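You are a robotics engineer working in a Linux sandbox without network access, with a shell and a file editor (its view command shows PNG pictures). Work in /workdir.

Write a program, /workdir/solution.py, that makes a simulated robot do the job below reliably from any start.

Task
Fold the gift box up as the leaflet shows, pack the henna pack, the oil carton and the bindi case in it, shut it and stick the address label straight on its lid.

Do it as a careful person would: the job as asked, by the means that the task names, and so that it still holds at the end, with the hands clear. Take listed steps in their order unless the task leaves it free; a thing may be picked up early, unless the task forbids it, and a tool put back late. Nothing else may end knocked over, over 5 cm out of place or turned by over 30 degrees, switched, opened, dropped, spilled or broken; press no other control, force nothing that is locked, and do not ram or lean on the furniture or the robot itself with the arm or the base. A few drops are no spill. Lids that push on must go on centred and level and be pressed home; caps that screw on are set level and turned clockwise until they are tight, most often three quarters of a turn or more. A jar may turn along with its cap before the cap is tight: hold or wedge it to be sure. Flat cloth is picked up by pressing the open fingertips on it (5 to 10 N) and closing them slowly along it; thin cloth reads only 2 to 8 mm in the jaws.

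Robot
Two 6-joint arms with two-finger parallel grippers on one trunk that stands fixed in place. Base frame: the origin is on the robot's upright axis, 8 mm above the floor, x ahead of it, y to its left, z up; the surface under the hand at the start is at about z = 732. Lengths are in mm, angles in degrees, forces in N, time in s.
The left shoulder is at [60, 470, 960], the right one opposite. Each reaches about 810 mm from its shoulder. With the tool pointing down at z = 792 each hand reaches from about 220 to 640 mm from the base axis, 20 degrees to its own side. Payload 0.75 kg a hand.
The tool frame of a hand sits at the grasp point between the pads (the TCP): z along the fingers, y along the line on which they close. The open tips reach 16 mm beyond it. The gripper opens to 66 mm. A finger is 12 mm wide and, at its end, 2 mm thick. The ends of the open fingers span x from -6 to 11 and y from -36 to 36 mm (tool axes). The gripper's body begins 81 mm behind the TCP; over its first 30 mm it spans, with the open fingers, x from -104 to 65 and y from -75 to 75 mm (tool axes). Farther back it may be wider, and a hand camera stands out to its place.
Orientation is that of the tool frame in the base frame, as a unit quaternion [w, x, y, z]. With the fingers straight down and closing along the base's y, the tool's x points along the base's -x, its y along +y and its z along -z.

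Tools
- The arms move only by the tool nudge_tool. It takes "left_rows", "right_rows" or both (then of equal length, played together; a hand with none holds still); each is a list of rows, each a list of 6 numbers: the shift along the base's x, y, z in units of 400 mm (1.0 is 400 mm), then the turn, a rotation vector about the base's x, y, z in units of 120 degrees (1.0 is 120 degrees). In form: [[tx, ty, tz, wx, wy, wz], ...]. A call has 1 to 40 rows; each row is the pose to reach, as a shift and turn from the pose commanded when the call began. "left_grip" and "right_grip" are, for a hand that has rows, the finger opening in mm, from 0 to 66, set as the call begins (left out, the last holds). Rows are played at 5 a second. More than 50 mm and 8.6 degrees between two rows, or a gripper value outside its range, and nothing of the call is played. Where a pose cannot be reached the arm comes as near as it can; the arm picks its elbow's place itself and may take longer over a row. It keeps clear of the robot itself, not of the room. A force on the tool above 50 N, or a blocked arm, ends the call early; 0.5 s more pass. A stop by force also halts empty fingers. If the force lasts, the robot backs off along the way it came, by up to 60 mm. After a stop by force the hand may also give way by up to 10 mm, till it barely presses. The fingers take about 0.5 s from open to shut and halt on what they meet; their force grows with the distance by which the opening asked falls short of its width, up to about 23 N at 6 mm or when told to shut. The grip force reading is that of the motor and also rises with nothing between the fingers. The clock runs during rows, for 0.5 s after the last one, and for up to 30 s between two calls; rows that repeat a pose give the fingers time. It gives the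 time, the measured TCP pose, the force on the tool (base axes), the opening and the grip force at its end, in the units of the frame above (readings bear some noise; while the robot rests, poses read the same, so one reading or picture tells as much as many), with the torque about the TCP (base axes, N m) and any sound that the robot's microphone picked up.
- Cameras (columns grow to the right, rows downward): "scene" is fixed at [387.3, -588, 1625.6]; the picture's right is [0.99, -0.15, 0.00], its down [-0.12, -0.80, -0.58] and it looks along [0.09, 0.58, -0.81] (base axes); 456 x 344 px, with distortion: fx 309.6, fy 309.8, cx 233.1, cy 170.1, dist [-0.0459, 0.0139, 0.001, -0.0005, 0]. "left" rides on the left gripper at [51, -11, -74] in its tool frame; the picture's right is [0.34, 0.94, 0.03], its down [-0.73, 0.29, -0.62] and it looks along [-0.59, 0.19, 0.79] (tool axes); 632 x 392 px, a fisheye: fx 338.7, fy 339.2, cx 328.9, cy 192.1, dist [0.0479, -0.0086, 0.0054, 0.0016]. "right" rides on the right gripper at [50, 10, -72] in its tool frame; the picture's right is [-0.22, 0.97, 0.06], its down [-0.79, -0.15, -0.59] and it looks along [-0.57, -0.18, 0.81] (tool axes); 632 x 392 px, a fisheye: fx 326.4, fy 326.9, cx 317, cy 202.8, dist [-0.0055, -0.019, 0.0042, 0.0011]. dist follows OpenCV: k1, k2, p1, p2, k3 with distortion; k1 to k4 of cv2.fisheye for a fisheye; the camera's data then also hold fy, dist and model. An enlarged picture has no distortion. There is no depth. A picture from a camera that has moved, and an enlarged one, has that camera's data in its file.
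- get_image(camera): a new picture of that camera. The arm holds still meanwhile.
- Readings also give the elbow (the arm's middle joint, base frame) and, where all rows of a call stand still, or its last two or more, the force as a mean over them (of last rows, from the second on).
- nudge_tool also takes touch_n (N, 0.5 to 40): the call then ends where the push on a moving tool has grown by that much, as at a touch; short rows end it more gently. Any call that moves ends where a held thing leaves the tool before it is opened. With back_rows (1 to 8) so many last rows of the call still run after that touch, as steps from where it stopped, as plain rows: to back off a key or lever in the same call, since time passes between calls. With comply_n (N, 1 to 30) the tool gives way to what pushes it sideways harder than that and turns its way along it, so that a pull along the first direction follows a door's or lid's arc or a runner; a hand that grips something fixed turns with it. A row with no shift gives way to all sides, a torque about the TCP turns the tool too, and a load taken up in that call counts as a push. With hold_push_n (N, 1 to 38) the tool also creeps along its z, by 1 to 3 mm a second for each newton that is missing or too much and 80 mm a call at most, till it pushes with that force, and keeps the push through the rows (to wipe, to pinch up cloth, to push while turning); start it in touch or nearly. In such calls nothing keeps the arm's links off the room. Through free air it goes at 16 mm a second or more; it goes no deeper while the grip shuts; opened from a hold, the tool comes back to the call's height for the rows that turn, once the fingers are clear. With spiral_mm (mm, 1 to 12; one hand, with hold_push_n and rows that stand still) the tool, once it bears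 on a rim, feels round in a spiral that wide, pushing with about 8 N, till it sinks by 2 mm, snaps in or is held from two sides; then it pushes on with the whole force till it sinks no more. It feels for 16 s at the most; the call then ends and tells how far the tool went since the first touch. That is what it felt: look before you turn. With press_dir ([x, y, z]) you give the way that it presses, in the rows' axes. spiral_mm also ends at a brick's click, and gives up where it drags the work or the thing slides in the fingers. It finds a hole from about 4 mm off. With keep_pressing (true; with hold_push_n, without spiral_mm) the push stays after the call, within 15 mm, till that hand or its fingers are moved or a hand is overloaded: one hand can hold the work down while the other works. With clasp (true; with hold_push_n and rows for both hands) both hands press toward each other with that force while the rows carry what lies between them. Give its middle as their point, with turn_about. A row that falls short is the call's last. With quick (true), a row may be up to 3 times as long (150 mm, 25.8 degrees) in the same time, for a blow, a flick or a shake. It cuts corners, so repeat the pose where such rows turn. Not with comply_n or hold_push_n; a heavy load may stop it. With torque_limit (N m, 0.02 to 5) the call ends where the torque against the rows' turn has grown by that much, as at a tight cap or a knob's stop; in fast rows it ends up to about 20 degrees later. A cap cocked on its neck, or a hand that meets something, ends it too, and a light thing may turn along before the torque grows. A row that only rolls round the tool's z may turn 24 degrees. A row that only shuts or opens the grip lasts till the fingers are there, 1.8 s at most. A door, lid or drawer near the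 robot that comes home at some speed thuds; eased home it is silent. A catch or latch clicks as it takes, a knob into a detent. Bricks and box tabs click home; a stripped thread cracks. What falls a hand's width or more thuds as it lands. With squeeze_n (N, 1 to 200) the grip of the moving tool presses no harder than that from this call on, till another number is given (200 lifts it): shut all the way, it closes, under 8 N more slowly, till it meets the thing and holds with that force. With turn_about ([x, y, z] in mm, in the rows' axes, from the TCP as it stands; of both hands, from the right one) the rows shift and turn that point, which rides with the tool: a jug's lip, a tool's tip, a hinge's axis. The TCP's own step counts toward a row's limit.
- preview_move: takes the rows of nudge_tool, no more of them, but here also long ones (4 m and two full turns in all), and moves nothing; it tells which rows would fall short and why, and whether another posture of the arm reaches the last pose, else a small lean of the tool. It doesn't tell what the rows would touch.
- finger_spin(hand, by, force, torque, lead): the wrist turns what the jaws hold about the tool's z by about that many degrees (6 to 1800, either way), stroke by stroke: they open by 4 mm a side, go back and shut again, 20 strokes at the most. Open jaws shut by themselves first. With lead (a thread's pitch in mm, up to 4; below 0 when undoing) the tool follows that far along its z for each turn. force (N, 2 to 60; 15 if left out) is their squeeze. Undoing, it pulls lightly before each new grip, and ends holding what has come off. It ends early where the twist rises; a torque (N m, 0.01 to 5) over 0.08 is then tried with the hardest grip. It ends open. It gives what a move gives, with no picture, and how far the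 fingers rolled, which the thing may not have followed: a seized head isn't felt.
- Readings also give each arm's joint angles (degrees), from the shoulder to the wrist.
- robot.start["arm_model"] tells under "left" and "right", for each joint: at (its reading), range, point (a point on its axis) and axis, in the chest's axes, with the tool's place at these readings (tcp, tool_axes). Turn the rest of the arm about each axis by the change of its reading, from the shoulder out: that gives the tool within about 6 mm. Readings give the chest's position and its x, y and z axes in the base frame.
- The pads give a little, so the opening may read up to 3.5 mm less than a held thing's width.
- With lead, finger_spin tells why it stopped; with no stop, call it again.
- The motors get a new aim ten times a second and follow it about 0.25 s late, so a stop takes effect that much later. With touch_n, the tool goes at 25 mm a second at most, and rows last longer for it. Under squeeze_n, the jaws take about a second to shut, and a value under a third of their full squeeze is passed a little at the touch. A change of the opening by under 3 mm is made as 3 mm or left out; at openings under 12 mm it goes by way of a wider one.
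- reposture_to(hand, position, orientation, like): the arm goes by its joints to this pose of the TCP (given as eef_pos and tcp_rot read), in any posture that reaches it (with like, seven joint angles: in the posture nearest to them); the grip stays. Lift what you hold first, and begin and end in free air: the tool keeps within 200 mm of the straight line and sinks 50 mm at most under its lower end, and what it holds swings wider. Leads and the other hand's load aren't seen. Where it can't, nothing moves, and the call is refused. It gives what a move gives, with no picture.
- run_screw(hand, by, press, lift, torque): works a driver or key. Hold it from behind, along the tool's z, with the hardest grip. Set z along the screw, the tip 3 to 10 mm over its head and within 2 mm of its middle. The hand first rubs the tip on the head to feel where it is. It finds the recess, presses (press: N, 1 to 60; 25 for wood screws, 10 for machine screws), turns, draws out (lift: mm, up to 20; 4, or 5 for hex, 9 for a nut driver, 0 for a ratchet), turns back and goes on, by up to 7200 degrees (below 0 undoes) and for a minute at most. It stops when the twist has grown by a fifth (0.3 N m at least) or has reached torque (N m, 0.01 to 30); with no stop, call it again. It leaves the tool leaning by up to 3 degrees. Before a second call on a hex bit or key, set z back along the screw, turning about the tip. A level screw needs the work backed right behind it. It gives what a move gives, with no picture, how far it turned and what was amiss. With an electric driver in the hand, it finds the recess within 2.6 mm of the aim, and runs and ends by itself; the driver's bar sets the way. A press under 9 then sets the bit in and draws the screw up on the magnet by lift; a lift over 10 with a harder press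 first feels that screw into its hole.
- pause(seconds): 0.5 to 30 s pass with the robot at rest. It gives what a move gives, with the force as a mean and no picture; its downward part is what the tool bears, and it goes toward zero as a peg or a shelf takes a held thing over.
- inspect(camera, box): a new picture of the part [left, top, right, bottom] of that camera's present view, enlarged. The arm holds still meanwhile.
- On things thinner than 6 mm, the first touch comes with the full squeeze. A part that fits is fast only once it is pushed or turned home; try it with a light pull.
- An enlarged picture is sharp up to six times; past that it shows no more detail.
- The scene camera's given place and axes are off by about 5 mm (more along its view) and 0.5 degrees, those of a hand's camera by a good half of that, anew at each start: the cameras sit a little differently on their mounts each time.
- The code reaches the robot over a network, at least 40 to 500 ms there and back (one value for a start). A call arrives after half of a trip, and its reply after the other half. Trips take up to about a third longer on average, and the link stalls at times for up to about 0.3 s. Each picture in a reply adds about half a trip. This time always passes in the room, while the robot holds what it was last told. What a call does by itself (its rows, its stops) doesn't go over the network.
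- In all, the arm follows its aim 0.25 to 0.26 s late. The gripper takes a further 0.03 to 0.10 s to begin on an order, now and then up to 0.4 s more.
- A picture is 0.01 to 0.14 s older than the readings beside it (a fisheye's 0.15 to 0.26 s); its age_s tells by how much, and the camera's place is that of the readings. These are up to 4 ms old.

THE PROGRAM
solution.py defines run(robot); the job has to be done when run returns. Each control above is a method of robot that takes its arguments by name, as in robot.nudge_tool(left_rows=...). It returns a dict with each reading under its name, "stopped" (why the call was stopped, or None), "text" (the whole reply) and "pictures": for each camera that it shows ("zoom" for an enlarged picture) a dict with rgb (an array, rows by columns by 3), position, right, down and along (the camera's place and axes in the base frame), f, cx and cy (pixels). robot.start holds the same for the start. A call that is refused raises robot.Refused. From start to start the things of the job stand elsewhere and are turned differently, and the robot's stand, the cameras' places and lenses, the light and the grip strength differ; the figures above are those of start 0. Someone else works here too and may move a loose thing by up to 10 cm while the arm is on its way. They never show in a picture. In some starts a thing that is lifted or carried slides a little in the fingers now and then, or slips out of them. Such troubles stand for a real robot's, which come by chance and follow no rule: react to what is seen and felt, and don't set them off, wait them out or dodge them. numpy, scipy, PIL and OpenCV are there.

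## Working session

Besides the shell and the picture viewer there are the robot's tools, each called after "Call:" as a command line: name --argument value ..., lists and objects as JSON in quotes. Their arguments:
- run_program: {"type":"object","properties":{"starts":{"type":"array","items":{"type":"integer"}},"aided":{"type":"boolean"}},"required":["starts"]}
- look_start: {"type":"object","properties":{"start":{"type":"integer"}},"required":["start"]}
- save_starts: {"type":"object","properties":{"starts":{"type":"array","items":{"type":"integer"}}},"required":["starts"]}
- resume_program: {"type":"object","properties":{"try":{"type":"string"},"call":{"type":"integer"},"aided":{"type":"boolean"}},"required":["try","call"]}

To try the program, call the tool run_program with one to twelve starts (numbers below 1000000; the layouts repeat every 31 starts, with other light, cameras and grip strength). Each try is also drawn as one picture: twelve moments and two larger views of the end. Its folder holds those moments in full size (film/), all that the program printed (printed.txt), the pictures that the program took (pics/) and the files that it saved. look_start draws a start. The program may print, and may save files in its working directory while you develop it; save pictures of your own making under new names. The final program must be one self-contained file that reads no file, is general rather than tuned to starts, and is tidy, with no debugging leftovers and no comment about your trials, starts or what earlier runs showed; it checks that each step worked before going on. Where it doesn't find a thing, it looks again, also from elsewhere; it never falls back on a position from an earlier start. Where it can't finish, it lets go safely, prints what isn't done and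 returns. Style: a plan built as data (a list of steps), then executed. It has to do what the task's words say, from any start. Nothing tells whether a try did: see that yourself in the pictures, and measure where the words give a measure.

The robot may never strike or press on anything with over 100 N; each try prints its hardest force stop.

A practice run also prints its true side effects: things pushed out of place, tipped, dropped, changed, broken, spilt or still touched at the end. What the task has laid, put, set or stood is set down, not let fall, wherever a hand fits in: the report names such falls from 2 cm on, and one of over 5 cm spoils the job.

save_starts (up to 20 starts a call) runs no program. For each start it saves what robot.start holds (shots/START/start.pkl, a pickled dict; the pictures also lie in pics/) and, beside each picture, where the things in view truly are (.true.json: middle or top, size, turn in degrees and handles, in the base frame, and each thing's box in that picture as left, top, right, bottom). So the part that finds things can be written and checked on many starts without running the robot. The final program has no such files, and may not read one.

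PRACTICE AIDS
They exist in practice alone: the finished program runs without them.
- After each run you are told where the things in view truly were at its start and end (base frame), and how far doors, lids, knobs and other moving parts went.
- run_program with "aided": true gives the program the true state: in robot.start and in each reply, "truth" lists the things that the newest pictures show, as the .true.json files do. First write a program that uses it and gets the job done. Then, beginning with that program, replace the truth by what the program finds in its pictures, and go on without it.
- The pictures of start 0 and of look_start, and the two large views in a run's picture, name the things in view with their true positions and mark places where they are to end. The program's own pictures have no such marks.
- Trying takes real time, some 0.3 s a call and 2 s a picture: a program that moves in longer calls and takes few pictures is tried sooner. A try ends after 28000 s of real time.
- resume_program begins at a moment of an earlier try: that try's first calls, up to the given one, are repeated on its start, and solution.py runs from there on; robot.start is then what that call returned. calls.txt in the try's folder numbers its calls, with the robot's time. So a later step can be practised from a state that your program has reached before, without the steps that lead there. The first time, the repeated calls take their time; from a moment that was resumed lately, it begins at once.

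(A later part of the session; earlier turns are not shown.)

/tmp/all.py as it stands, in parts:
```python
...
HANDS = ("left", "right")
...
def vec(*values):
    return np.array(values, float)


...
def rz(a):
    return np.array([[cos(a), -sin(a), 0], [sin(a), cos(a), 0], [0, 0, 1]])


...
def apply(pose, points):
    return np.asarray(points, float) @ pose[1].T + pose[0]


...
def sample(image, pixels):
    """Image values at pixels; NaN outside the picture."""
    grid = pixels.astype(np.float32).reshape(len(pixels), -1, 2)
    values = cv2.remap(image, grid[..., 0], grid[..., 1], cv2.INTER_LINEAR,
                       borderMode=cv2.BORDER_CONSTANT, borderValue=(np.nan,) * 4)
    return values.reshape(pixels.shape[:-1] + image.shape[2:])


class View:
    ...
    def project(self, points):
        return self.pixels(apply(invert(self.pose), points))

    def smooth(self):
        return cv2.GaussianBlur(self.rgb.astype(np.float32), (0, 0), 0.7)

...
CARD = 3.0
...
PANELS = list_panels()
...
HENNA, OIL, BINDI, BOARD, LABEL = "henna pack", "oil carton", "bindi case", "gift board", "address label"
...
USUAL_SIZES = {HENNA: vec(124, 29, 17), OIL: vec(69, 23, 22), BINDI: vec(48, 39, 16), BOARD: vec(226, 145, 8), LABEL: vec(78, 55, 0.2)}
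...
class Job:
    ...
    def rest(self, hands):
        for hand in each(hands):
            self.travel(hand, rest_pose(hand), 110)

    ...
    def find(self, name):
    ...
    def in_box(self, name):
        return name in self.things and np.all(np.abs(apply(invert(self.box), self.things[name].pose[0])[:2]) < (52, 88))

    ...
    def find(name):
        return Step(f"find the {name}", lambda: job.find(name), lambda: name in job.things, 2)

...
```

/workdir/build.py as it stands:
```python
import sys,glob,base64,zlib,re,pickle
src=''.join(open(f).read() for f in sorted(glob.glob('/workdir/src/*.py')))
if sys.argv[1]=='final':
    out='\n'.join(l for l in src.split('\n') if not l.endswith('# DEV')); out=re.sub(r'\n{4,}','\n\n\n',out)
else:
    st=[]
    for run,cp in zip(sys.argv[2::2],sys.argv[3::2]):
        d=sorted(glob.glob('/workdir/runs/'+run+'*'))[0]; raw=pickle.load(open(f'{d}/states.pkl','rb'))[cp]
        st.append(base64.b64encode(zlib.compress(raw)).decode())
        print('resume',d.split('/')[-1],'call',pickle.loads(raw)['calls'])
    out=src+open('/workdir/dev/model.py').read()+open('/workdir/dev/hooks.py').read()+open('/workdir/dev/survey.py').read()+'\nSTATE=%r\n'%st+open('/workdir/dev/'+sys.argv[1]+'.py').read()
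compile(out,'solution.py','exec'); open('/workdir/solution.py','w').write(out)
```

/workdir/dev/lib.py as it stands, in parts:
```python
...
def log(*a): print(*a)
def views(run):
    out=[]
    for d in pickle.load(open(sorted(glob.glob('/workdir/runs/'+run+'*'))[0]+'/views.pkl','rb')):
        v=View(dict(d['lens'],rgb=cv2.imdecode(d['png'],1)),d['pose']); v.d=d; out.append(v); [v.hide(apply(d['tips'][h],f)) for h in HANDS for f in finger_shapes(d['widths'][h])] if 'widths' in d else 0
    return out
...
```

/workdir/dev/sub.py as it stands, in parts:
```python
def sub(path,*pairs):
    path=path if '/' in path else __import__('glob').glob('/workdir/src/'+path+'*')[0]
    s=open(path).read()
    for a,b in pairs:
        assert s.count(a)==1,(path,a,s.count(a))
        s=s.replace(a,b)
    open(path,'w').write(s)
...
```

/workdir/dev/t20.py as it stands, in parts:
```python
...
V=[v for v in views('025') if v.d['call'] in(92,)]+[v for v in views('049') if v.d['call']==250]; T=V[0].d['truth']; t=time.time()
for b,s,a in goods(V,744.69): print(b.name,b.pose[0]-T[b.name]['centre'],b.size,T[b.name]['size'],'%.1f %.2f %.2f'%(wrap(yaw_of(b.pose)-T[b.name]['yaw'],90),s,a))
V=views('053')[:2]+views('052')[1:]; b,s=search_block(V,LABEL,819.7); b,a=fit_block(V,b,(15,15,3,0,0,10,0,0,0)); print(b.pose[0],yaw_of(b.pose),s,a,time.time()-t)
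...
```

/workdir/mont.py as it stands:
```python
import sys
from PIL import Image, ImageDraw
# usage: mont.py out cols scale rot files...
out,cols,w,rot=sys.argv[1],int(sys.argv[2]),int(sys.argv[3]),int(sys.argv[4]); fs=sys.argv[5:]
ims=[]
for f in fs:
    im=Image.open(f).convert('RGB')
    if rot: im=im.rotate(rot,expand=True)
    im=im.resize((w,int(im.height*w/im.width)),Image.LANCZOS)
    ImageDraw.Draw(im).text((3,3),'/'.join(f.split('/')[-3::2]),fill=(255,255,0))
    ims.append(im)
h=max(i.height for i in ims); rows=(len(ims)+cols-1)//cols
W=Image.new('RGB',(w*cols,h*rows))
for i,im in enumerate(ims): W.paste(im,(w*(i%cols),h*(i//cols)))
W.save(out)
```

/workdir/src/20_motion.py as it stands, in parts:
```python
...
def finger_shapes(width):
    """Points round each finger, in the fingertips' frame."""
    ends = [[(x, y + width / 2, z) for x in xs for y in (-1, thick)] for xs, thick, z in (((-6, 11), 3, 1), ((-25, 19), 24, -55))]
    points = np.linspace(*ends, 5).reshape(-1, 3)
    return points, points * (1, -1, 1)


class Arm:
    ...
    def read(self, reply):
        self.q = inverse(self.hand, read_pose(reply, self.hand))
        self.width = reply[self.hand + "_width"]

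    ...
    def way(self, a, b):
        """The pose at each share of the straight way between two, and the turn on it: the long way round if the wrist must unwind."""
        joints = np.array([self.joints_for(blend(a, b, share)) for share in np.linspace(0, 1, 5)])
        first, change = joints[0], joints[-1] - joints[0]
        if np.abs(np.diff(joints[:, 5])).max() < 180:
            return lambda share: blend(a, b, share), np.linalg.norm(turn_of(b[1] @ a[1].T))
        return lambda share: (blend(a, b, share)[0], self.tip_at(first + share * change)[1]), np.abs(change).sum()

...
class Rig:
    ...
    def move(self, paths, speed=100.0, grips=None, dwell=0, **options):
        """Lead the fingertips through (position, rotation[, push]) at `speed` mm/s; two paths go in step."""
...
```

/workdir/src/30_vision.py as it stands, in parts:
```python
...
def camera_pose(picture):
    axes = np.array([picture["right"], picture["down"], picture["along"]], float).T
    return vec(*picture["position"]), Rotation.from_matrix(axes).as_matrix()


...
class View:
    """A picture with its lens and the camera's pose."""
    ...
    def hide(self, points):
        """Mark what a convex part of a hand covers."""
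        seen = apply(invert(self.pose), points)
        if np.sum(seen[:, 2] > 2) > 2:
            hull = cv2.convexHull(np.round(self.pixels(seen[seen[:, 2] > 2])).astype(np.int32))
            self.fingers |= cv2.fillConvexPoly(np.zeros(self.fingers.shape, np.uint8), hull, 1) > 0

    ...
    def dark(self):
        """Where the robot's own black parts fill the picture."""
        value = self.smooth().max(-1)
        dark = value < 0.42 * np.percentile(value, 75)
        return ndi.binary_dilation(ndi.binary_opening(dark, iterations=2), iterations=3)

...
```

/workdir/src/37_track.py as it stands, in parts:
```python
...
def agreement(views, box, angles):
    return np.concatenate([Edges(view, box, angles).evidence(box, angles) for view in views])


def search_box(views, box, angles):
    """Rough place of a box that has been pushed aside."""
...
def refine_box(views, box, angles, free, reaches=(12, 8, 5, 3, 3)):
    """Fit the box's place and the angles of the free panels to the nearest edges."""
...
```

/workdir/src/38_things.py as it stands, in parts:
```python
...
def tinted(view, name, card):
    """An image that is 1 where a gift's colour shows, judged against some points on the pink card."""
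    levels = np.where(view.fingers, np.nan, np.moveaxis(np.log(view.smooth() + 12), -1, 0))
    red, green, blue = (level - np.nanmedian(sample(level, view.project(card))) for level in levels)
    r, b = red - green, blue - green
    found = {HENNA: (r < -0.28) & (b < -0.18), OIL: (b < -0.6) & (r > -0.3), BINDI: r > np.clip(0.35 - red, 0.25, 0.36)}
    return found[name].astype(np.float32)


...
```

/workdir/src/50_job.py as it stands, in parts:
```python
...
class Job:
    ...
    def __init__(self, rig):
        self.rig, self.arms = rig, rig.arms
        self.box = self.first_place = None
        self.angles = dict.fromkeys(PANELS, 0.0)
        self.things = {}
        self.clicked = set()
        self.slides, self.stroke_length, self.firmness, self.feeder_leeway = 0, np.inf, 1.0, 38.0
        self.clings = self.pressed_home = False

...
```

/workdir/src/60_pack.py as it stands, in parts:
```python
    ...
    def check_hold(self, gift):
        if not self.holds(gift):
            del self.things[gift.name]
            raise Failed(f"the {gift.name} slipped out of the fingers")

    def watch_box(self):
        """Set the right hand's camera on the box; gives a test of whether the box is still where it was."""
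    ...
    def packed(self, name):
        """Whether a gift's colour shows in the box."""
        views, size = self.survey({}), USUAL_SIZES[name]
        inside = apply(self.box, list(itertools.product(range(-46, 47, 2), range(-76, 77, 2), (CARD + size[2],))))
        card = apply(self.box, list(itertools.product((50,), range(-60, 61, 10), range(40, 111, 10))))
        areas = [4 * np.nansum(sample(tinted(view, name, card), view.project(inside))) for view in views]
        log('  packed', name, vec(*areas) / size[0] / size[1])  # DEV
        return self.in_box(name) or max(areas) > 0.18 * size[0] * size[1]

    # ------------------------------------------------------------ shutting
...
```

```bash
cd /workdir && cat dev/hooks.py; cat V; cat dev/tint.py | head -50
```

```text
# ======== DEV HOOKS
import pickle, base64, zlib, traceback, time
np.set_printoptions(suppress=True, precision=2, linewidth=220)
class Dev:
    states={}; calls=0; rec=[]; truth={}; views=[]; rig=None; job=None; npic=0; t0=time.process_time(); quiet=False; fresh=set()
def log(*a):
    with open('log.txt','a') as f: print(*a,file=f)
class Spy:
    def __init__(s,robot): s.r=robot; s.start=robot.start; s.Refused=robot.Refused; s.note(robot.start)
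    def note(s,o):
        Dev.fresh={t['name'] for t in o.get('truth') or []}
        for t in o.get('truth') or []: Dev.truth[t['name']]=t
    def __getattr__(s,n):
        def f(**kw):
            o=getattr(s.r,n)(**kw); Dev.calls+=1; s.note(o)
            return o
        return f
SHORT={'front wall':'F','back wall':'B','lid':'lid','tuck flap':'flap'}
for _h in HANDS:
    for _k,_v in {'front ear':'fe','back ear':'be','outer wall':'o','wall top':'t','inner wall':'i','lid wing':'w'}.items(): SHORT[_h+' '+_k]=_h[0].upper()+_v
def tstate():
    T=Dev.truth
    if 'gift box' not in T: return ''
    b=T['gift box']
    return 'box%s y%.0f t%s '%([int(v) for v in b['centre']],b['yaw']+90,b.get('tilt'))+' '.join('%s=%.0f%s'%(v,T['gift box '+k]['now'],'' if 'gift box '+k in Dev.fresh else '?') for k,v in SHORT.items() if 'gift box '+k in T and abs(T['gift box '+k]['now'])>=1)
def tchange():
    s=tstate().replace(', ',',').replace('?','').split(); old=getattr(Dev,'last',[]); Dev.last=s
    return ' '.join(x for x in s if x not in old)
_play=Rig.play
def play(self,call):
    try: return _play(self,call)
    finally:
        o=self.reply; s='#%d'%Dev.calls
        Dev.rec.append(dict(call=Dev.calls,o={k:v for k,v in o.items() if k!='pictures'},arms={h:dict(q=a.q,aim=a.aim,cmd=a.command,heading=a.heading,sag=a.sag,friction=a.friction,tip=a.tip,goal=a.goal) for h,a in self.arms.items()},hands=[h for h in HANDS if h+'_rows' in call],box=getattr(Dev.job,'box',None)))
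        Dev.states[str(Dev.calls)]=freeze()
        box=getattr(Dev.job,'box',None)
        for h in HANDS:
            if h+'_rows' in call:
                a=self.arms[h]; fr=invert(box) if box is not None else (np.zeros(3),np.eye(3))
                g=apply(fr,a.goal[0]); s+=' %s %s e%s F%s w%.0f'%(h[0].upper(),g.round(0),(apply(fr,a.tip[0])-g).round(1),(fr[1]@o[h+'_contact_force']).round(0),a.width)
        _L,_R=self.arms['left'],self.arms['right']; _g=hand_gap(_L.tip,_L.width,_R.tip,_R.width)
        if _g[0]<8: s+=' GAP %.0f %s'%_g
        notes=[l for l in o['text'].split('\n') if not l.startswith(('clock','left_','right_','chest','left joints','right joints'))]
        import re
        if not Dev.quiet or notes: log(re.sub(r' +',' ',s).replace('. ',' ').replace('.]',']').replace('[ ','['),'|',tchange(),[n[:70] for n in notes] or '')
Rig.play=play
_look=Rig.look
def look(self,c,*a,**k):
    v=_look(self,c,*a,**k)
    Dev.views.append(dict(cam=c,call=Dev.calls,lens=v.lens,png=cv2.imencode('.png',v.rgb)[1],pose=v.pose,truth=dict(Dev.truth),fresh=set(Dev.fresh),tips={h:self.arms[h].tip for h in HANDS},widths={h:self.arms[h].width for h in HANDS},box=getattr(Dev.job,'box',None),angles=dict(getattr(Dev.job,'angles',{}))))
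    return v
Rig.look=look
def snap(name,centre=(40,0,30),w=170,cams=('scene',)):
    rig=Dev.rig
    for cam in cams:
        if cam=='scene':
            v=View(Dev.scene,camera_pose(Dev.scene)); c=apply(Dev.job.box,centre); u=v.project(c); r=w*v.lens['f']/np.linalg.norm(c-v.pose[0])
            bx=np.clip(np.r_[u-[r,.75*r],u+[r,.75*r]],0,[455,343,455,343])
            rgb=rig.robot.inspect(camera='scene',box=[int(x) for x in bx])['pictures']['zoom']['rgb']
        else: rgb=rig.look(cam).rgb[::-1,::-1]
        Dev.npic+=1; cv2.imwrite('s%02d_%s_%s.png'%(Dev.npic,name,cam[0]),np.asarray(rgb,np.uint8)[...,::-1])
    log('  snap',Dev.npic,name,tstate())
def freeze():
    rig=Dev.rig
    return pickle.dumps(dict(rig={k:({a:b for a,b in v.items() if a not in('pictures','truth')} if k=='reply' else v) for k,v in rig.__dict__.items() if k not in('arms','robot')},arms={h:a.__dict__ for h,a in rig.arms.items()},job={k:({n:(b.name,b.pose,b.size) for n,b in v.items()} if k=='things' else v) for k,v in Dev.job.__dict__.items() if k not in('rig','arms','views')},calls=Dev.calls,truth=Dev.truth,scene=Dev.scene))
def checkpoint(name):
    Dev.states[name]=freeze()
    log('== checkpoint',name,'call',Dev.calls,'t %.0f cpu %.0f'%(Dev.rig.reply['clock'],time.process_time()-Dev.t0),tstate())
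def run(robot):
    spy=Spy(robot)
    if STATE:
        st=min((pickle.loads(zlib.decompress(base64.b64decode(x))) for x in STATE),key=lambda st:sum(np.linalg.norm(vec(*st['rig']['reply'][h+'_eef_pos'])-robot.start[h+'_eef_pos']) for h in HANDS))
        rig=Rig.__new__(Rig); rig.__dict__.update(st['rig']); rig.robot=spy; rig.arms={}
        for h in HANDS: rig.arms[h]=Arm.__new__(Arm); rig.arms[h].__dict__.update(st['arms'][h])
        job=Job(rig); job.__dict__.update(st['job']); job.things={n:Block(*b) for n,b in job.things.items()}; Dev.calls=st['calls']; Dev.truth=dict(st['truth'],**Dev.truth); Dev.scene=st['scene']
    else:
        rig=Rig(spy); job=Job(rig); Dev.scene=dict(robot.start['pictures']['scene'],rgb=np.zeros((1,1,3)))
    Dev.rig,Dev.job=rig,job
    try: experiment(job)
    except Exception: log(traceback.format_exc()); print(traceback.format_exc()[-50:])
    pickle.dump(Dev.views,open('views.pkl','wb'))
    pickle.dump(Dev.states,open('states.pkl','wb'))
    pickle.dump(Dev.rec,open('rec.pkl','wb'))
    log('END',tstate())
def draw(*a,**k): pass

def relocate(job):
    job.box,job.angles=true_box(Dev.truth,Dev.fresh,job.box[0][2]); log('  relocate',job.box[0],'%.1f'%yaw_of(job.box))
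#!/bin/bash
# verbose log of steps a..b of a run: ./V 067_start4 11 12
cd /workdir; D=$(ls -d runs/${1}* | head -1); awk -v a=$2 -v b=${3:-$2} '/^####/{s=$2} s>=a&&s<=b' $D/log.txt | grep -v "^  File\|^    \|  survey\|^$" | sed "s/\['stops so far[^']*'\]//" | cut -c1-${4:-190}
exec(open('/workdir/dev/lib.py').read())
import re,os
def mk(d):
    v=View(dict(d['lens'],rgb=cv2.imdecode(d['png'],1)),d['pose']); v.d=d; [v.hide(apply(d['tips'][h],f)) for h in HANDS for f in finger_shapes(d['widths'][h])]; return v
if not os.path.exists('/tmp/tint.pkl'):
  out=[]
  for d in sorted(sum((glob.glob('runs/%s*'%r) for r in('082','087','090','095')),[])):
    if not os.path.exists(d+'/states.pkl'): continue
    S=pickle.load(open(d+'/states.pkl','rb')); V=pickle.load(open(d+'/views.pkl','rb'))
    for s in (17,18,19,20):
        if 's%d'%s in S:
            st=pickle.loads(S['s%d'%s]); vs=[mk(v) for v in V if v['call']<=st['calls']][-3:] if 0 else [mk(v) for v in [v for v in V if v['call']<=st['calls']][-3:]]
            out.append((d[5:],s-17,[(v.lens,v.rgb,v.pose,v.fingers,st['job']['box']) for v in vs]))
  for d,k,fs,z,g in (('098_start94',2,('535_left','536_right','538_right'),743.5,(385,0)),('098_start96',3,('649_left','650_right','652_left'),744.5,(385,0))):
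    row=[]
    for f in fs:
        p=json.load(open(f'runs/{d}/pics/{f}.json')); p['rgb']=cv2.imread(f'runs/{d}/pics/{f}.png')[...,::-1]; v=View(p,camera_pose(p))
        A=dict(dict.fromkeys(PANELS,89.5),**{n:0 for n in('floor','lid','flap','left wing','right wing')})
        b=search_box([v],(vec(*g,z),rz(0)),A); b,_=refine_box([v],b,A,[]); row.append((v.lens,v.rgb,v.pose,v.fingers,b))
    out.append((d,k,row))
  pickle.dump(out,open('/tmp/tint.pkl','wb'))
DATA=[]
for d,k,row in pickle.load(open('/tmp/tint.pkl','rb')):
    vs=[]
    for lens,rgb,pose,fingers,box in row:
        v=View(dict(lens,rgb=rgb),pose); v.fingers=fingers; v.box=box; vs.append(v)
    DATA.append((d,k,vs))
def pts(v,name): return apply(v.box,list(itertools.product(range(-46,47,2),range(-76,77,2),(CARD+USUAL_SIZES[name][2],))))
def cardpts(v): return apply(v.box,list(itertools.product((50,),range(-60,61,10),range(40,111,10))))
def report(fn):
    for i,n in enumerate((HENNA,OIL,BINDI)):
        r=[(max(fn(v,n) for v in vs)/USUAL_SIZES[n][:2].prod(),d[:3]+'/'+d[9:],k) for d,k,vs in DATA]
        print(n,'present',' '.join('%.2f %s:%d'%x for x in sorted(x for x in r if x[2]>i)[:6]),'| absent',' '.join('%.2f %s:%d'%x for x in sorted(x for x in r if x[2]<=i)[-4:]))
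if __name__=='__main__':
    print(len(DATA)); report(lambda v,n:4*np.nansum(sample(tinted(v,n,cardpts(v)),v.project(pts(v,n)))))
    # chroma scatter by stage
    ims=[]
    for ax in (0,1):
      for k in range(4):
        H=np.zeros((300,300))
        for d,kk,vs in DATA:
            if kk!=k: continue
            for v in vs:
                L=np.log(v.smooth()+12); L[v.fingers]=np.nan; c=np.nanmedian(sample(L,v.project(cardpts(v))),0); x=sample(L,v.project(pts(v,OIL)))-c; x=x[np.isfinite(x[:,0])]
                r,b=x[:,0]-x[:,1],x[:,2]-x[:,1]
                H+=np.histogram2d(-(b if ax==0 else x[:,0]),r,300,[[-1,2] if ax else [-1.5,1.5],[-1.5,1.5]])[0]
        im=cv2.applyColorMap(np.uint8(np.clip(np.log1p(H)*38,0,255)),cv2.COLORMAP_TURBO)[...,::-1].copy()
        for t in range(0,300,50): im[t,::3]=255; im[::3,t]=255
        ims.append(im)
    grid(ims,4)
```

```bash
cd /workdir && ls runs/116_start125/pics | grep png | tail -110 | head -40 | tr '\n' ' '; ls runs/116_start128/pics | grep png | head -45 | tr '\n' ' '
```

```text
410_right.png 412_right.png 426_left.png 427_right.png 429_right.png 432_right.png 436_left.png 439_left.png 442_left.png 445_left.png 448_left.png 451_left.png 454_left.png 461_right.png 471_left.png 472_right.png 474_left.png 477_right.png 480_left.png 483_left.png 487_left.png 490_left.png 493_left.png 496_left.png 499_left.png 505_right.png 516_left.png 517_right.png 519_left.png 522_right.png 525_left.png 528_left.png 531_left.png 534_left.png 537_left.png 542_left.png 545_left.png 547_left.png 550_left.png 553_left.png 000_left.png 000_right.png 000_scene.png 002_right.png 006_left.png 009_left.png 011_left.png 014_left.png 016_left.png 019_left.png 021_left.png 024_left.png 026_left.png 029_left.png 033_right.png 035_right.png 038_right.png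 040_right.png 043_right.png 045_right.png 048_right.png 050_right.png 053_right.png 055_right.png 060_left.png 063_left.png 066_left.png 070_left.png 073_right.png 076_right.png 079_right.png 083_right.png 090_left.png 091_right.png 094_right.png 107_left.png 108_right.png 110_right.png 129_left.png 130_right.png 132_right.png 146_left.png 147_right.png 150_right.png 179_left.png 
```

```bash
cd /workdir && P=runs/116_start125/pics; python3 mont.py /tmp/m.png 3 520 0 $P/471_left.png $P/472_right.png $P/474_left.png $P/516_left.png $P/517_right.png $P/519_left.png; for d in runs/0{98,100}_start* runs/11[256]_start* runs/100_start*; do [ -d $d ] && echo -n "$(basename $d):$(grep -c '^[0-9]* .* pause' $d/calls.txt) "; done; echo; for r in 095 109; do for d in runs/${r}_start*; do echo -n "$(basename $d):$(grep -c 'CHECK FAILED shut' $d/log.txt) "; done; done; echo; ./V 109_start51 26
```

```text
098_start77:14 098_start78:14 098_start79:14 098_start80:14 098_start81:14 098_start93:14 098_start94:14 098_start95:14 098_start96:14 098_start97:18 098_start98:14 098_start99:14 112_start108:15 112_start82:17 112_start83:15 112_start84:15 112_start85:15 112_start86:15 112_start87:15 112_start88:15 112_start89:15 112_start90:15 112_start91:15 112_start92:15 115_start100:15 115_start101:15 115_start102:15 115_start103:15 115_start104:15 115_start105:15 115_start106:15 115_start107:15 115_start109:15 115_start110:15 115_start111:15 115_start112:15 116_start113:15 116_start114:15 116_start117:15 116_start120:15 116_start124:15 116_start125:9 116_start126:15 116_start127:17 116_start128:16 116_start129:15 116_start130:15 116_start139:15 100_start20:9 100_start21:14 100_start22:14 100_start23:14 100_start24:14 100_start25:0 100_start26:14 100_start27:14 100_start28:14 100_start29:0 100_start30:14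 
095_start39:0 095_start45:0 095_start66:0 095_start67:0 095_start68:0 095_start69:0 095_start70:0 095_start71:0 095_start72:0 095_start73:0 095_start74:0 095_start76:0 109_start29:0 109_start51:0 109_start52:0 109_start53:0 109_start54:0 109_start55:0 109_start56:0 109_start57:0 109_start58:0 109_start59:0 109_start60:0 109_start61:0 
#### 26 shut the lid
#657 L [2 84 65] e[-0.3 -0.7 -2.9] F[0 0 2] w0 | Lbe=89 
#658 L [2 84 57] e[0 -1.4 0.8] F[1 1 25] w0 | Lbe=90 
#659 L [2 84 57] e[0.1 -1.4 0.8] F[0 0 27] w0 R [45 -40 197] e[-0.8 0.4 1 ] F[-6 -6 -2] w34 |  
#660 L [2 84 57] e[0.1 -1.4 0.7] F[2 -0 25] w0 R [38 -33 147] e[0.2 -0.5 0.8] F[-2 -2 6] w34 | lid=6 flap=102 
#661 L [2 84 57] e[0.2 -1.4 0.7] F[2 -0 27] w0 R [35 -33 147] e[0.6 -0.3 -0.2] F[5 6 4] w29 | flap=104 
#662 L [2 84 57] e[-0.3 -0.8 0.8] F[5 -2 23] w0 R [-32 -32 69] e[2.2 0.1 2.5] F[-2 2 4] w27 | lid=70 flap=123 Lt=95 Li=84 Rw=88 
#663 L [2 84 57] e[-0.3 -1.1 0.9] F[0 -1 18] w0 R [-37 -32 70] e[4.4 0.2 2.4] F[2 4 -1] w28 | flap=119 
#664 L [2 84 57] e[-0.3 -1.1 0.9] F[-2 -1 19] w0 R [-39 -33 75] e[1.4 1.4 2.6] F[-2 -3 2] w37 | lid=71 flap=102 
#665 L [2 84 57] e[-0.3 -1.1 0.9] F[-1 1 18] w0 R [-43 -33 55] e[-0.2 -1.5 -3.2] F[0 0 8] w37 | F=89 lid=91 flap=88 Rfe=89 
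#667 L [2 84 57] e[-0.3 -1.1 0.9] F[-0 -1 18] w0 R [-43 -33 115] e[-0.1 0.3 -1.9] F[-1 0 -2] w36 |  
  seen [380.  -2.] -0.4 err [-1.1 -0. ] -0.5 lid 92/91 Lt 90/95 Li 90/84
== checkpoint s27 call 676 t 1766 cpu 74 box[379, -2, 744] y0 t0 F=89? B=91? lid=91? flap=88? Lfe=89 Lbe=89? Lo=90 Lt=95 Li=84 Lw=91 Rfe=89 Rbe=89? Ro=90 Rt=92 Ri=87 Rw=89
```

View /tmp/m.png

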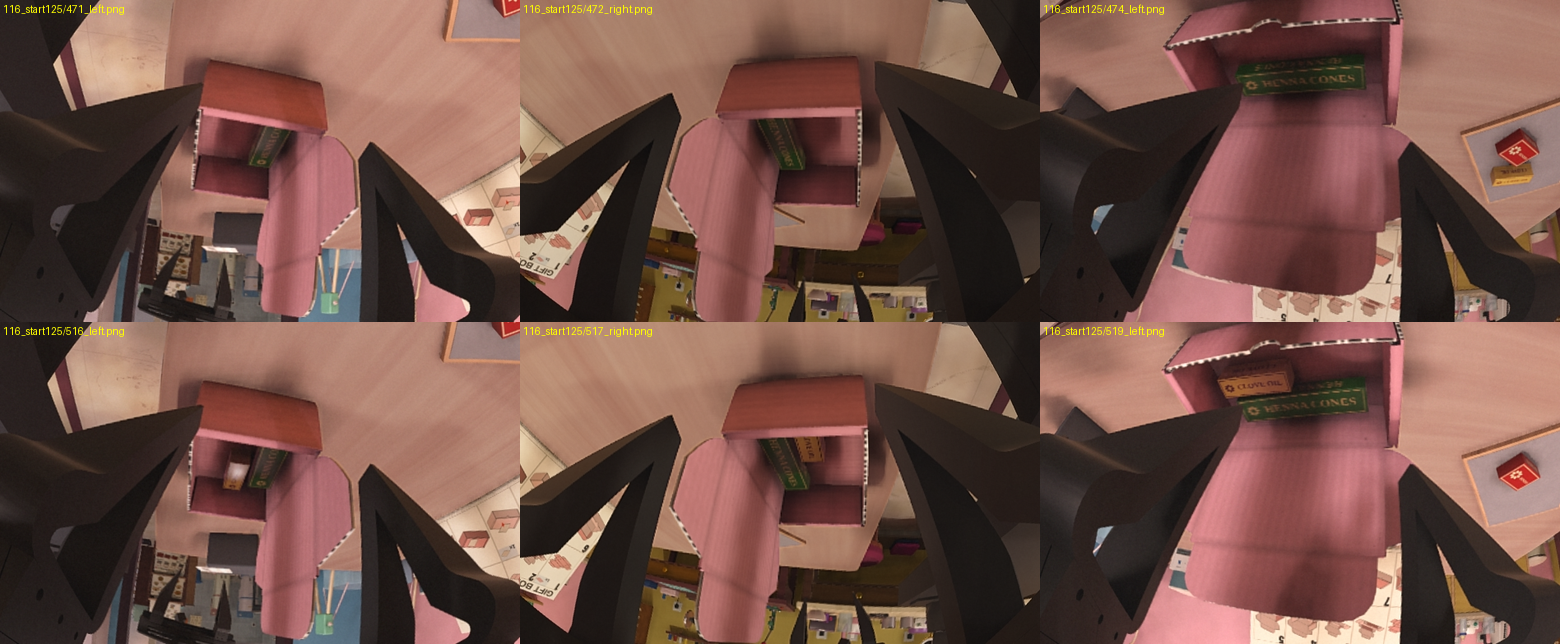

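```bash
cd /workdir && cat > dev/tint2.py <<'EOF'
exec(open('/workdir/dev/lib.py').read())
import re,os,multiprocessing
def mk(d):
    v=View(dict(d['lens'],rgb=cv2.imdecode(d['png'],1)),d['pose']); v.d=d; [v.hide(apply(d['tips'][h],f)) for h in HANDS for f in finger_shapes(d['widths'][h])]; return v
def one(d):
    out=[]
    if os.path.exists(d+'/states.pkl'):
        S=pickle.load(open(d+'/states.pkl','rb')); V=pickle.load(open(d+'/views.pkl','rb')); s0=17 if d[5:8]<'096' else 18
        for s in range(s0,s0+4):
            if 's%d'%s in S:
                st=pickle.loads(S['s%d'%s]); vs=[mk(v) for v in [v for v in V if v['call']<=st['calls']][-3:]]
                out.append((d[5:],s-s0,[(v.lens,v.rgb,v.pose,v.fingers,st['job']['box']) for v in vs]))
        return out
    F=sorted((int(os.path.basename(f).split('_')[0]),f[:-4]) for f in glob.glob(d+'/pics/*.png'))
    sv=[i for i in range(len(F)-3) if F[i][1].endswith('left') and F[i+1][0]==F[i][0]+1 and F[i][0]>60]
    # surveys followed by a search for a gift
    pk=[j for j in range(len(sv)-1) if sv[j+1]-sv[j]>=9]
    pk=[j for j in pk if F[sv[j]+5][1].endswith('left') and F[sv[j]+6][1].endswith('left')]
    if d.endswith('125'): js=pk[:3]
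    elif len(pk)!=3: return []
    else: js=pk+[pk[-1]+1]
    A=dict(dict.fromkeys(PANELS,89.5),**{n:0 for n in('floor','lid','flap','left wing','right wing')})
    for k,j in enumerate(js):
        vs=[]
        for _,f in F[sv[j]:sv[j]+3]:
            p=json.load(open(f+'.json')); p['rgb']=cv2.imread(f+'.png')[...,::-1].copy(); vs.append(View(p,camera_pose(p)))
        mid=(vs[0].pose[0]+vs[1].pose[0])/2; row=[]
        for v in vs:
            b=search_box([v],(vec(mid[0]+25,mid[1],mid[2]-192),rz(0)),A); b,_=refine_box([v],b,A,[]); e=agreement([v],b,A)
            if e.sum()>0.2*np.count_nonzero(e): row.append((v.lens,v.rgb,v.pose,v.dark()|v.fingers if 0 else v.fingers,b))
        if len(row)==3 or d.endswith('125'): out.append((d[5:],k,row))
    return out
if __name__=='__main__':
    D=sorted(sum((glob.glob('runs/%s_*'%r) for r in('082','087','090','095','109','098','100','112','115','116')),[]))
    with multiprocessing.Pool(os.cpu_count()) as p: out=sum(p.map(one,D,1),[])
    pickle.dump(out,open('/tmp/tint2.pkl','wb')); print(len(D),len(out),collections.Counter(d[:3] for d,k,r in out),[(k,len(r)) for d,k,r in out if d.endswith('125')])
EOF
nproc; python3 - <<'EOF'
exec(open('/workdir/dev/lib.py').read())
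V=pickle.load(open('runs/109_start51/views.pkl','rb')); S=pickle.load(open('runs/109_start51/states.pkl','rb')); st=pickle.loads(S['s19'])
vs=[v for v in V if v['call']<=st['calls']][-3:]; print((vs[0]['pose'][0]+vs[1]['pose'][0])/2-st['job']['box'][0])
EOF
grep -n "def search_box" -A14 src/37_track.py; grep -n "class View" -A48 src/30_vision.py
```

```text
2
[-39.53  -6.91 187.39]
56:def search_box(views, box, angles):
57-    """Rough place of a box that has been pushed aside."""
58-    shifts = np.array(list(itertools.product(range(-120, 121, 6), range(-120, 121, 6), (0,))))
59-    images, found = [view.pinkness() for view in views], []
60-    for turn in range(-30, 31, 5):
61-        turned, scores = (box[0], rz(turn) @ box[1]), np.zeros(len(shifts))
62-        for view, image in zip(views, images):
63-            points, outward, _ = Edges(view, turned, angles).placed(turned, angles)
64-            inner, outer = (sample(image, view.project((points + d * outward)[::2] + shifts[:, None])) for d in (-5, 5))
65-            scores += np.nan_to_num(np.clip(inner - outer, -0.1, 0.1)).sum(1)
66-        found.append((scores.max(), scores.argmax(), turn))
67-    _, best, turn = max(found)
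68-    return box[0] + shifts[best], rz(turn) @ box[1]
69-
70-
17:class View:
18-    """A picture with its lens and the camera's pose."""
19-
20-    def __init__(self, picture, pose):
21-        self.lens = {key: value for key, value in picture.items() if key != "rgb"}
22-        self.rgb = np.asarray(picture["rgb"], np.uint8)
23-        self.pose = pose
24-        self.fingers = np.zeros(self.rgb.shape[:2], bool)
25-
26-    def hide(self, points):
27-        """Mark what a convex part of a hand covers."""
28-        seen = apply(invert(self.pose), points)
29-        if np.sum(seen[:, 2] > 2) > 2:
30-            hull = cv2.convexHull(np.round(self.pixels(seen[seen[:, 2] > 2])).astype(np.int32))
31-            self.fingers |= cv2.fillConvexPoly(np.zeros(self.fingers.shape, np.uint8), hull, 1) > 0
32-
33-    def pixels(self, points):
34-        """Pixels of points given in the camera's frame."""
35-        lens = self.lens
36-        x, y, z = np.moveaxis(points, -1, 0)
37-        if lens.get("model") == "fisheye":
38-            radius = np.hypot(x, y) + 1e-9
39-            angle = np.arctan2(radius, z)
40-            gain = angle * np.polyval([*lens["dist"][::-1], 1], angle ** 2) / radius
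41-            x, y = x * gain, y * gain
42-        else:
43-            x, y = x / np.maximum(z, 1e-3), y / np.maximum(z, 1e-3)
44-            if "dist" in lens:
45-                k1, k2, p1, p2, k3 = lens["dist"]
46-                r2 = x * x + y * y
47-                gain = np.polyval([k3, k2, k1, 1], r2)
48-                x, y = (x * gain + 2 * p1 * x * y + p2 * (r2 + 2 * x * x),
49-                        y * gain + p1 * (r2 + 2 * y * y) + 2 * p2 * x * y)
50-        return np.stack([lens["cx"] + lens["f"] * x, lens["cy"] + lens.get("fy", lens["f"]) * y], -1)
51-
52-    def project(self, points):
53-        return self.pixels(apply(invert(self.pose), points))
54-
55-    def smooth(self):
56-        return cv2.GaussianBlur(self.rgb.astype(np.float32), (0, 0), 0.7)
57-
58-    def dark(self):
59-        """Where the robot's own black parts fill the picture."""
60-        value = self.smooth().max(-1)
61-        dark = value < 0.42 * np.percentile(value, 75)
62-        return ndi.binary_dilation(ndi.binary_opening(dark, iterations=2), iterations=3)
63-
64-    def pinkness(self):
65-        """High on the card, lower on the table, NaN on the robot."""
```

```bash
cd /workdir && sed -i 's/vec(mid\[0\]+25,mid\[1\],mid\[2\]-192)/vec(mid[0]+39,mid[1],mid[2]-187)/' dev/tint2.py && time OMP_NUM_THREADS=1 OPENBLAS_NUM_THREADS=1 timeout 570 python3 dev/tint2.py
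```

```text
117 295 Counter({'095': 48, '109': 48, '087': 44, '090': 36, '082': 32, '098': 23, '116': 23, '112': 15, '115': 15, '100': 11}) [(0, 3), (1, 3), (2, 3)]
real	2m27.021s
user	4m25.629s
sys	0m6.331s
```

```bash
cd /workdir && cat > dev/tint3.py <<'EOF'
exec(open('/workdir/dev/lib.py').read())
DATA=[]
for d,k,row in pickle.load(open('/tmp/tint2.pkl','rb')):
    vs=[]
    for lens,rgb,pose,fingers,box in row:
        v=View(dict(lens,rgb=rgb),pose); v.fingers=fingers
        L=np.log(v.smooth()+12); L[fingers]=np.nan
        c=np.nanmedian(sample(L,v.project(apply(box,list(itertools.product((50,),range(-60,61,10),range(40,111,10)))))),0)
        vs.append({n:sample(L,v.project(apply(box,list(itertools.product(range(-46,47,2),range(-76,77,2),(CARD+USUAL_SIZES[n][2],))))))-c for n in(HENNA,OIL,BINDI)})
    DATA.append((d,k,vs))
def report(n,fn,tag=''):
    i=(HENNA,OIL,BINDI).index(n)
    r=[(max(4*np.sum(fn(x[n][:,0]-x[n][:,1],x[n][:,2]-x[n][:,1],x[n][:,0])) for x in vs)/USUAL_SIZES[n][:2].prod(),d[:3]+'/'+d[9:],k) for d,k,vs in DATA]
    print(n[:5],tag,'present',' '.join('%.2f %s:%d'%x for x in sorted(x for x in r if x[2]==i+1)[:4]),'| absent',' '.join('%.2f %s:%d'%x for x in sorted(x for x in r if x[2]<=i)[-3:]))
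if __name__=='__main__':
  for t in (-.6,-.5,-.45,-.4,-.35,-.3):
    for u in(-.3,-.15): report(OIL,lambda r,b,R:(b<t)&(r>u),'%.2f %.2f'%(t,u))
  for t,u in((-.28,-.18),(-.22,-.14),(-.2,-.1),(-.15,-.12)): report(HENNA,lambda r,b,R:(r<t)&(b<u),'%.2f %.2f'%(t,u))
  for t in(0,.03,.06): report(BINDI,lambda r,b,R:r>np.clip(.35-R,.25,.36)-t,'%.2f'%t)
EOF
python3 dev/tint3.py 2>&1 | grep -v Warn
```

```text
oil c -0.60 -0.30 present 0.01 116/125:2 0.41 090/63:2 0.48 095/70:2 0.50 082/11:2 | absent 0.06 095/67:1 0.06 112/82:1 0.09 109/60:1
oil c -0.60 -0.15 present 0.01 116/125:2 0.05 087/41:2 0.13 082/11:2 0.14 116/114:2 | absent 0.00 116/139:1 0.00 090/50:1 0.01 095/67:1
oil c -0.50 -0.30 present 0.16 116/125:2 0.53 095/70:2 0.65 090/63:2 0.81 109/59:2 | absent 0.30 115/111:1 0.39 109/60:1 0.43 090/50:1
oil c -0.50 -0.15 present 0.16 116/125:2 0.18 087/41:2 0.20 082/11:2 0.30 116/114:2 | absent 0.08 095/74:1 0.08 095/67:1 0.09 095/74:0
oil c -0.45 -0.30 present 0.23 116/125:2 0.58 095/70:2 0.71 090/63:2 0.90 082/15:2 | absent 0.46 109/60:1 0.48 115/111:1 0.49 090/50:1
oil c -0.45 -0.15 present 0.22 082/11:2 0.23 116/125:2 0.25 087/41:2 0.36 109/55:2 | absent 0.10 082/11:0 0.13 095/74:1 0.13 095/74:0
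oil c -0.40 -0.30 present 0.33 116/125:2 0.61 095/70:2 0.85 090/63:2 1.02 109/56:2 | absent 0.59 109/60:1 0.61 090/50:1 0.66 095/66:1
oil c -0.40 -0.15 present 0.32 116/125:2 0.33 087/41:2 0.37 082/11:2 0.48 116/114:2 | absent 0.18 082/5:0 0.19 095/74:1 0.20 095/74:0
oil c -0.35 -0.30 present 0.50 116/125:2 0.68 095/70:2 0.97 090/63:2 1.11 082/15:2 | absent 0.84 095/45:1 1.07 095/74:0 1.12 095/74:1
oil c -0.35 -0.15 present 0.41 116/125:2 0.41 087/41:2 0.53 095/70:2 0.54 082/11:2 | absent 0.62 112/86:0 1.07 095/74:0 1.07 095/74:1
oil c -0.30 -0.30 present 0.78 116/125:2 0.83 095/70:2 1.08 090/63:2 1.16 082/15:2 | absent 1.26 095/73:1 1.30 112/86:1 1.35 095/74:1
oil c -0.30 -0.15 present 0.44 087/41:2 0.60 116/125:2 0.61 116/113:2 0.65 116/114:2 | absent 1.17 112/86:1 1.25 095/74:0 1.26 095/74:1
henna -0.28 -0.18 present 0.71 109/56:1 0.76 087/36:1 0.78 095/73:1 0.80 082/11:1 | absent 0.09 112/83:0 0.14 098/93:0 0.19 116/114:0
henna -0.22 -0.14 present 0.98 109/56:1 0.99 087/36:1 1.03 095/73:1 1.05 095/72:1 | absent 0.21 115/100:0 0.30 098/93:0 0.35 116/114:0
henna -0.20 -0.10 present 1.06 109/56:1 1.12 109/29:1 1.12 087/36:1 1.13 095/45:1 | absent 0.26 115/100:0 0.32 098/93:0 0.36 116/114:0
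henna -0.15 -0.12 present 1.09 087/36:1 1.16 082/11:1 1.16 090/62:1 1.17 095/74:1 | absent 0.31 098/95:0 0.37 098/93:0 0.42 116/114:0
bindi 0.00 present 0.00 100/20:3 0.47 115/105:3 0.48 090/49:3 0.51 095/70:3 | absent 0.30 109/60:0 0.40 109/60:2 0.51 109/60:1
bindi 0.03 present 0.00 100/20:3 0.50 115/105:3 0.55 090/49:3 0.56 095/70:3 | absent 0.61 109/60:2 0.70 109/60:1 0.83 109/60:0
bindi 0.06 present 0.00 100/20:3 0.54 115/105:3 0.62 090/49:3 0.63 095/70:3 | absent 1.23 109/60:2 1.65 109/60:1 2.46 109/60:0
```

```bash
cd /workdir && python3 - <<'EOF' 2>&1 | grep -v Warn
__name__='x'
exec(open('/workdir/dev/tint3.py').read())
for a,c in((.3,.4),(.25,.4),(.3,.37),(.35,.35),(.35,.3),(.4,.3)): report(OIL,lambda r,b,R:(b<np.minimum(r-a,-c))&(r>-.3),'%.2f %.2f'%(a,c))
EOF
cat dev/sub.py
```

```text
oil c 0.30 0.40 present 0.32 116/125:2 0.60 095/70:2 0.80 090/63:2 0.86 082/11:2 | absent 0.20 095/67:1 0.26 090/50:1 0.29 109/60:1
oil c 0.25 0.40 present 0.32 116/125:2 0.60 095/70:2 0.81 090/63:2 0.99 082/11:2 | absent 0.32 095/67:1 0.44 109/60:1 0.44 090/50:1
oil c 0.30 0.37 present 0.37 116/125:2 0.62 095/70:2 0.84 090/63:2 0.87 082/11:2 | absent 0.29 109/60:1 0.61 095/74:0 0.64 095/74:1
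oil c 0.35 0.35 present 0.39 116/125:2 0.60 095/70:2 0.79 082/11:2 0.81 090/63:2 | absent 0.62 112/86:0 1.07 095/74:0 1.07 095/74:1
oil c 0.35 0.30 present 0.49 116/125:2 0.69 095/70:2 0.83 090/63:2 0.84 087/41:2 | absent 1.17 112/86:1 1.25 095/74:0 1.26 095/74:1
oil c 0.40 0.30 present 0.36 116/125:2 0.66 095/70:2 0.68 087/41:2 0.77 090/63:2 | absent 1.17 112/86:1 1.25 095/74:0 1.26 095/74:1
def sub(path,*pairs):
    path=path if '/' in path else __import__('glob').glob('/workdir/src/'+path+'*')[0]
    s=open(path).read()
    for a,b in pairs:
        assert s.count(a)==1,(path,a,s.count(a))
        s=s.replace(a,b)
    open(path,'w').write(s)
def between(path,a,b,new):
    path=path if '/' in path else __import__('glob').glob('/workdir/src/'+path+'*')[0]
    s=open(path).read(); i=s.index(a); j=s.index(b,i+1) if b else len(s)
    open(path,'w').write(s[:i]+new+s[j:])
```

```bash
cd /workdir && python3 - <<'EOF'
exec(open('/workdir/dev/sub.py').read())
sub('38',('''    found = {HENNA: (r < -0.28) & (b < -0.18), OIL: (b < -0.6) & (r > -0.3), BINDI: r > np.clip(0.35 - red, 0.25, 0.36)}
''','''    found = {HENNA: (r < -0.28) & (b < -0.18), OIL: (r > -0.3) & (b < np.minimum(r - 0.3, -0.4)),
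             BINDI: r > np.clip(0.35 - red, 0.25, 0.36)}
'''))
sub('60',('''        """Whether a gift's colour shows in the box."""
''','''        """Whether two of three signs say so: a gift was let go in the box, its colour shows there, it is not found elsewhere."""
'''),('''        return self.in_box(name) or max(areas) > 0.18 * size[0] * size[1]
''','''        signs = [name in self.laid_in or self.in_box(name), max(areas) > 0.25 * size[0] * size[1]]
        self.laid_in.discard(name)
        if sum(signs) == 1:
            with contextlib.suppress(Failed):
                self.find(name)
            signs.append(name not in self.things or self.in_box(name))
            self.rest("left")
        return sum(signs) == 2
'''),('''        del self.things[gift.name]
        self.move("left", way[3:4], 40)
''','''        del self.things[gift.name]
        self.laid_in.add(gift.name)
        self.move("left", way[3:4], 40)
'''))
sub('50',('self.clicked = set()','self.clicked, self.laid_in = set(), set()'))
EOF
python3 build.py full
```

```text
(no output)
```

Call:
run_program --starts '[128,117]' --aided true

```text
start 128: the program ran to its end; ended at 1749 s after 723 calls; force stops 0; side effects: none; picture: runs/118_start128/film.png
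truly, at the start (base frame, mm): gift box middle [319.0, -152.0, 733.0], turned -83.0 degrees; henna pack middle [439.0, 193.0, 747.0], turned -153.0 degrees; gift box inside top [323.0, -152.0, 734.0], turned -83.0 degrees; oil carton middle [421.0, 252.0, 751.0], turned 56.0 degrees; bindi case middle [354.0, 344.0, 746.0], turned -85.0 degrees; address label middle [396.0, -400.0, 806.0], turned -120.0 degrees; gift box left inner wall middle [298.0, 20.0, 733.0], turned to -0.0 degrees (shut 90.0, open 0.0); gift board middle [404.0, 267.0, 735.0], turned -155.0 degrees; gift box left wall top middle [302.0, -8.0, 733.0], turned to -0.0 degrees (shut 90.0, open 0.0); gift box back wall middle [396.0, -143.0, 733.0], turned to -0.0 degrees (shut 90.0, open 0.0); gift box front wall middle [241.0, -161.0, 733.0], turned to 0.0 degrees (shut 90.0, open 0.0); gift box left outer wall middle [305.0, -38.0, 733.0], turned to -0.0 degrees (shut 90.0, open 0.0); gift box left back ear middle [382.0, -37.0, 733.0], turned to 0.0 degrees (shut 90.0, open 0.0); gift box left front ear middle [230.0, -55.0, 733.0], turned to -0.0 degrees (shut 90.0, open 0.0); gift box right outer wall middle [332.0, -267.0, 733.0], turned to -0.0 degrees (shut 90.0, open 0.0); gift box right back ear middle [407.0, -250.0, 733.0], turned to 0.0 degrees (shut 90.0, open 0.0)
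truly, at the end (base frame, mm): gift box middle [387.0, 2.0, 733.0], turned -87.0 degrees; gift box inside top [391.0, 2.0, 734.0], turned -87.0 degrees; address label middle [387.0, -1.0, 785.0], turned -87.0 degrees; label feeder middle [434.0, -422.0, 769.0], turned -120.0 degrees; gift board middle [404.0, 268.0, 735.0], turned -155.0 degrees; gift box right wall top middle [392.0, -84.0, 785.0], turned to 92.1 degrees (shut 90.0, open 0.0); gift box left wall top middle [382.0, 87.0, 785.0], turned to 94.9 degrees (shut 90.0, open 0.0); gift box right front ear middle [362.0, -85.0, 758.0], turned to 89.4 degrees (shut 90.0, open 0.0); gift box right outer wall middle [392.0, -87.0, 759.0], turned to 89.5 degrees (shut 90.0, open 0.0); gift box left outer wall middle [382.0, 90.0, 759.0], turned to 89.5 degrees (shut 90.0, open 0.0); gift box right inner wall middle [392.0, -80.0, 760.0], turned to 87.1 degrees (shut 90.0, open 0.0); gift box right lid wing middle [392.0, -76.0, 764.0], turned to 88.8 degrees (shut 90.0, open 0.0); gift box left inner wall middle [383.0, 83.0, 759.0], turned to 84.3 degrees (shut 90.0, open 0.0); gift box left lid wing middle [384.0, 79.0, 764.0], turned to 88.8 degrees (shut 90.0, open 0.0); gift box lid middle [388.0, 2.0, 783.0], turned to 91.5 degrees (shut 90.0, open 0.0)
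truly, parts that move: gift box left inner wall turns from 90 (shut) to 0 (open) degrees: -0 at the start, -0 to 111.8 on the way, 84.3 at the end; gift box left wall top turns from 90 (shut) to 0 (open) degrees: -0 at the start, -0.6 to 99.5 on the way, 94.9 at the end; gift box back wall turns from 90 (shut) to 0 (open) degrees: -0 at the start, -0 to 104.8 on the way, 91.1 at the end; gift box front wall turns from 90 (shut) to 0 (open) degrees: 0 at the start, 0 to 134.2 on the way, 89.3 at the end; gift box left outer wall turns from 90 (shut) to 0 (open) degrees: -0 at the start, -0.6 to 90.5 on the way, 89.5 at the end; gift box left back ear turns from 90 (shut) to 0 (open) degrees: 0 at the start, -3.2 to 157.3 on the way, 89.4 at the end; gift box left front ear turns from 90 (shut) to 0 (open) degrees: -0 at the start, -0.2 to 152.7 on the way, 89.4 at the end; gift box right outer wall turns from 90 (shut) to 0 (open) degrees: -0 at the start, -0 to 92.2 on the way, 89.5 at the end
OK

start 117: the program ran to its end; ended at 1537 s after 713 calls; force stops 0; side effects: none; picture: runs/118_start117/film.png
truly, at the start (base frame, mm): gift box middle [281.0, 26.0, 737.0], turned -84.0 degrees; henna pack middle [400.0, 220.0, 753.0], turned -1.0 degrees; gift box inside top [285.0, 26.0, 739.0], turned -84.0 degrees; oil carton middle [406.0, 306.0, 755.0], turned -24.0 degrees; bindi case middle [411.0, 381.0, 752.0], turned -44.0 degrees; address label middle [242.0, -374.0, 811.0], turned -79.0 degrees; gift box right back ear middle [367.0, -73.0, 737.0], turned to 0.0 degrees (shut 90.0, open 0.0); gift box right outer wall middle [292.0, -88.0, 737.0], turned to -0.0 degrees (shut 90.0, open 0.0); gift box right wall top middle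 [295.0, -118.0, 737.0], turned to -0.0 degrees (shut 90.0, open 0.0); gift box back wall middle [359.0, 34.0, 737.0], turned to -0.0 degrees (shut 90.0, open 0.0); gift box right lid wing middle [444.0, -55.0, 737.0], turned to 0.0 degrees (shut 90.0, open 0.0); gift box right inner wall middle [298.0, -147.0, 737.0], turned to -0.0 degrees (shut 90.0, open 0.0); gift box lid middle [434.0, 41.0, 737.0], turned to -0.0 degrees (shut 90.0, open 0.0); gift box right front ear middle [215.0, -88.0, 737.0], turned to -0.0 degrees (shut 90.0, open 0.0); gift box left inner wall middle [264.0, 199.0, 737.0], turned to -0.0 degrees (shut 90.0, open 0.0); gift board middle [404.0, 321.0, 740.0], turned -175.0 degrees
truly, at the end (base frame, mm): gift box middle [384.0, 7.0, 737.0], turned -90.0 degrees; gift box inside top [388.0, 7.0, 739.0], turned -90.0 degrees; address label middle [386.0, 7.0, 790.0], turned -91.0 degrees; label feeder middle [322.0, -352.0, 773.0], turned -69.0 degrees; gift board middle [442.0, 335.0, 740.0], turned -161.0 degrees; gift box left wall top middle [384.0, 93.0, 790.0], turned to 94.8 degrees (shut 90.0, open 0.0); gift box right wall top middle [384.0, -78.0, 790.0], turned to 94.2 degrees (shut 90.0, open 0.0); gift box left outer wall middle [384.0, 96.0, 764.0], turned to 89.5 degrees (shut 90.0, open 0.0); gift box left lid wing middle [385.0, 85.0, 769.0], turned to 88.8 degrees (shut 90.0, open 0.0); gift box left inner wall middle [384.0, 89.0, 764.0], turned to 84.4 degrees (shut 90.0, open 0.0); gift box right outer wall middle [384.0, -81.0, 764.0], turned to 89.5 degrees (shut 90.0, open 0.0); gift box right inner wall middle [384.0, -74.0, 764.0], turned to 85.0 degrees (shut 90.0, open 0.0); gift box right lid wing middle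 [384.0, -70.0, 769.0], turned to 88.8 degrees (shut 90.0, open 0.0); gift box lid middle [384.0, 7.0, 788.0], turned to 91.5 degrees (shut 90.0, open 0.0)
truly, parts that move: gift box right back ear turns from 90 (shut) to 0 (open) degrees: 0 at the start, -1 to 153.8 on the way, 89.4 at the end; gift box right outer wall turns from 90 (shut) to 0 (open) degrees: -0 at the start, -0 to 91.1 on the way, 89.5 at the end; gift box right wall top turns from 90 (shut) to 0 (open) degrees: -0 at the start, -0 to 97.8 on the way, 94.2 at the end; gift box back wall turns from 90 (shut) to 0 (open) degrees: -0 at the start, -0 to 109.2 on the way, 91.2 at the end; gift box right lid wing turns from 90 (shut) to 0 (open) degrees: 0 at the start, -0.8 to 146.4 on the way, 88.8 at the end; gift box right inner wall turns from 90 (shut) to 0 (open) degrees: -0 at the start, -0 to 113 on the way, 85 at the end; gift box lid turns from 90 (shut) to 0 (open) degrees: -0 at the start, -2.9 to 91.5 on the way, 91.5 at the end; gift box right front ear turns from 90 (shut) to 0 (open) degrees: -0 at the start, -4.6 to 156.1 on the way, 89.5 at the end
OK
```

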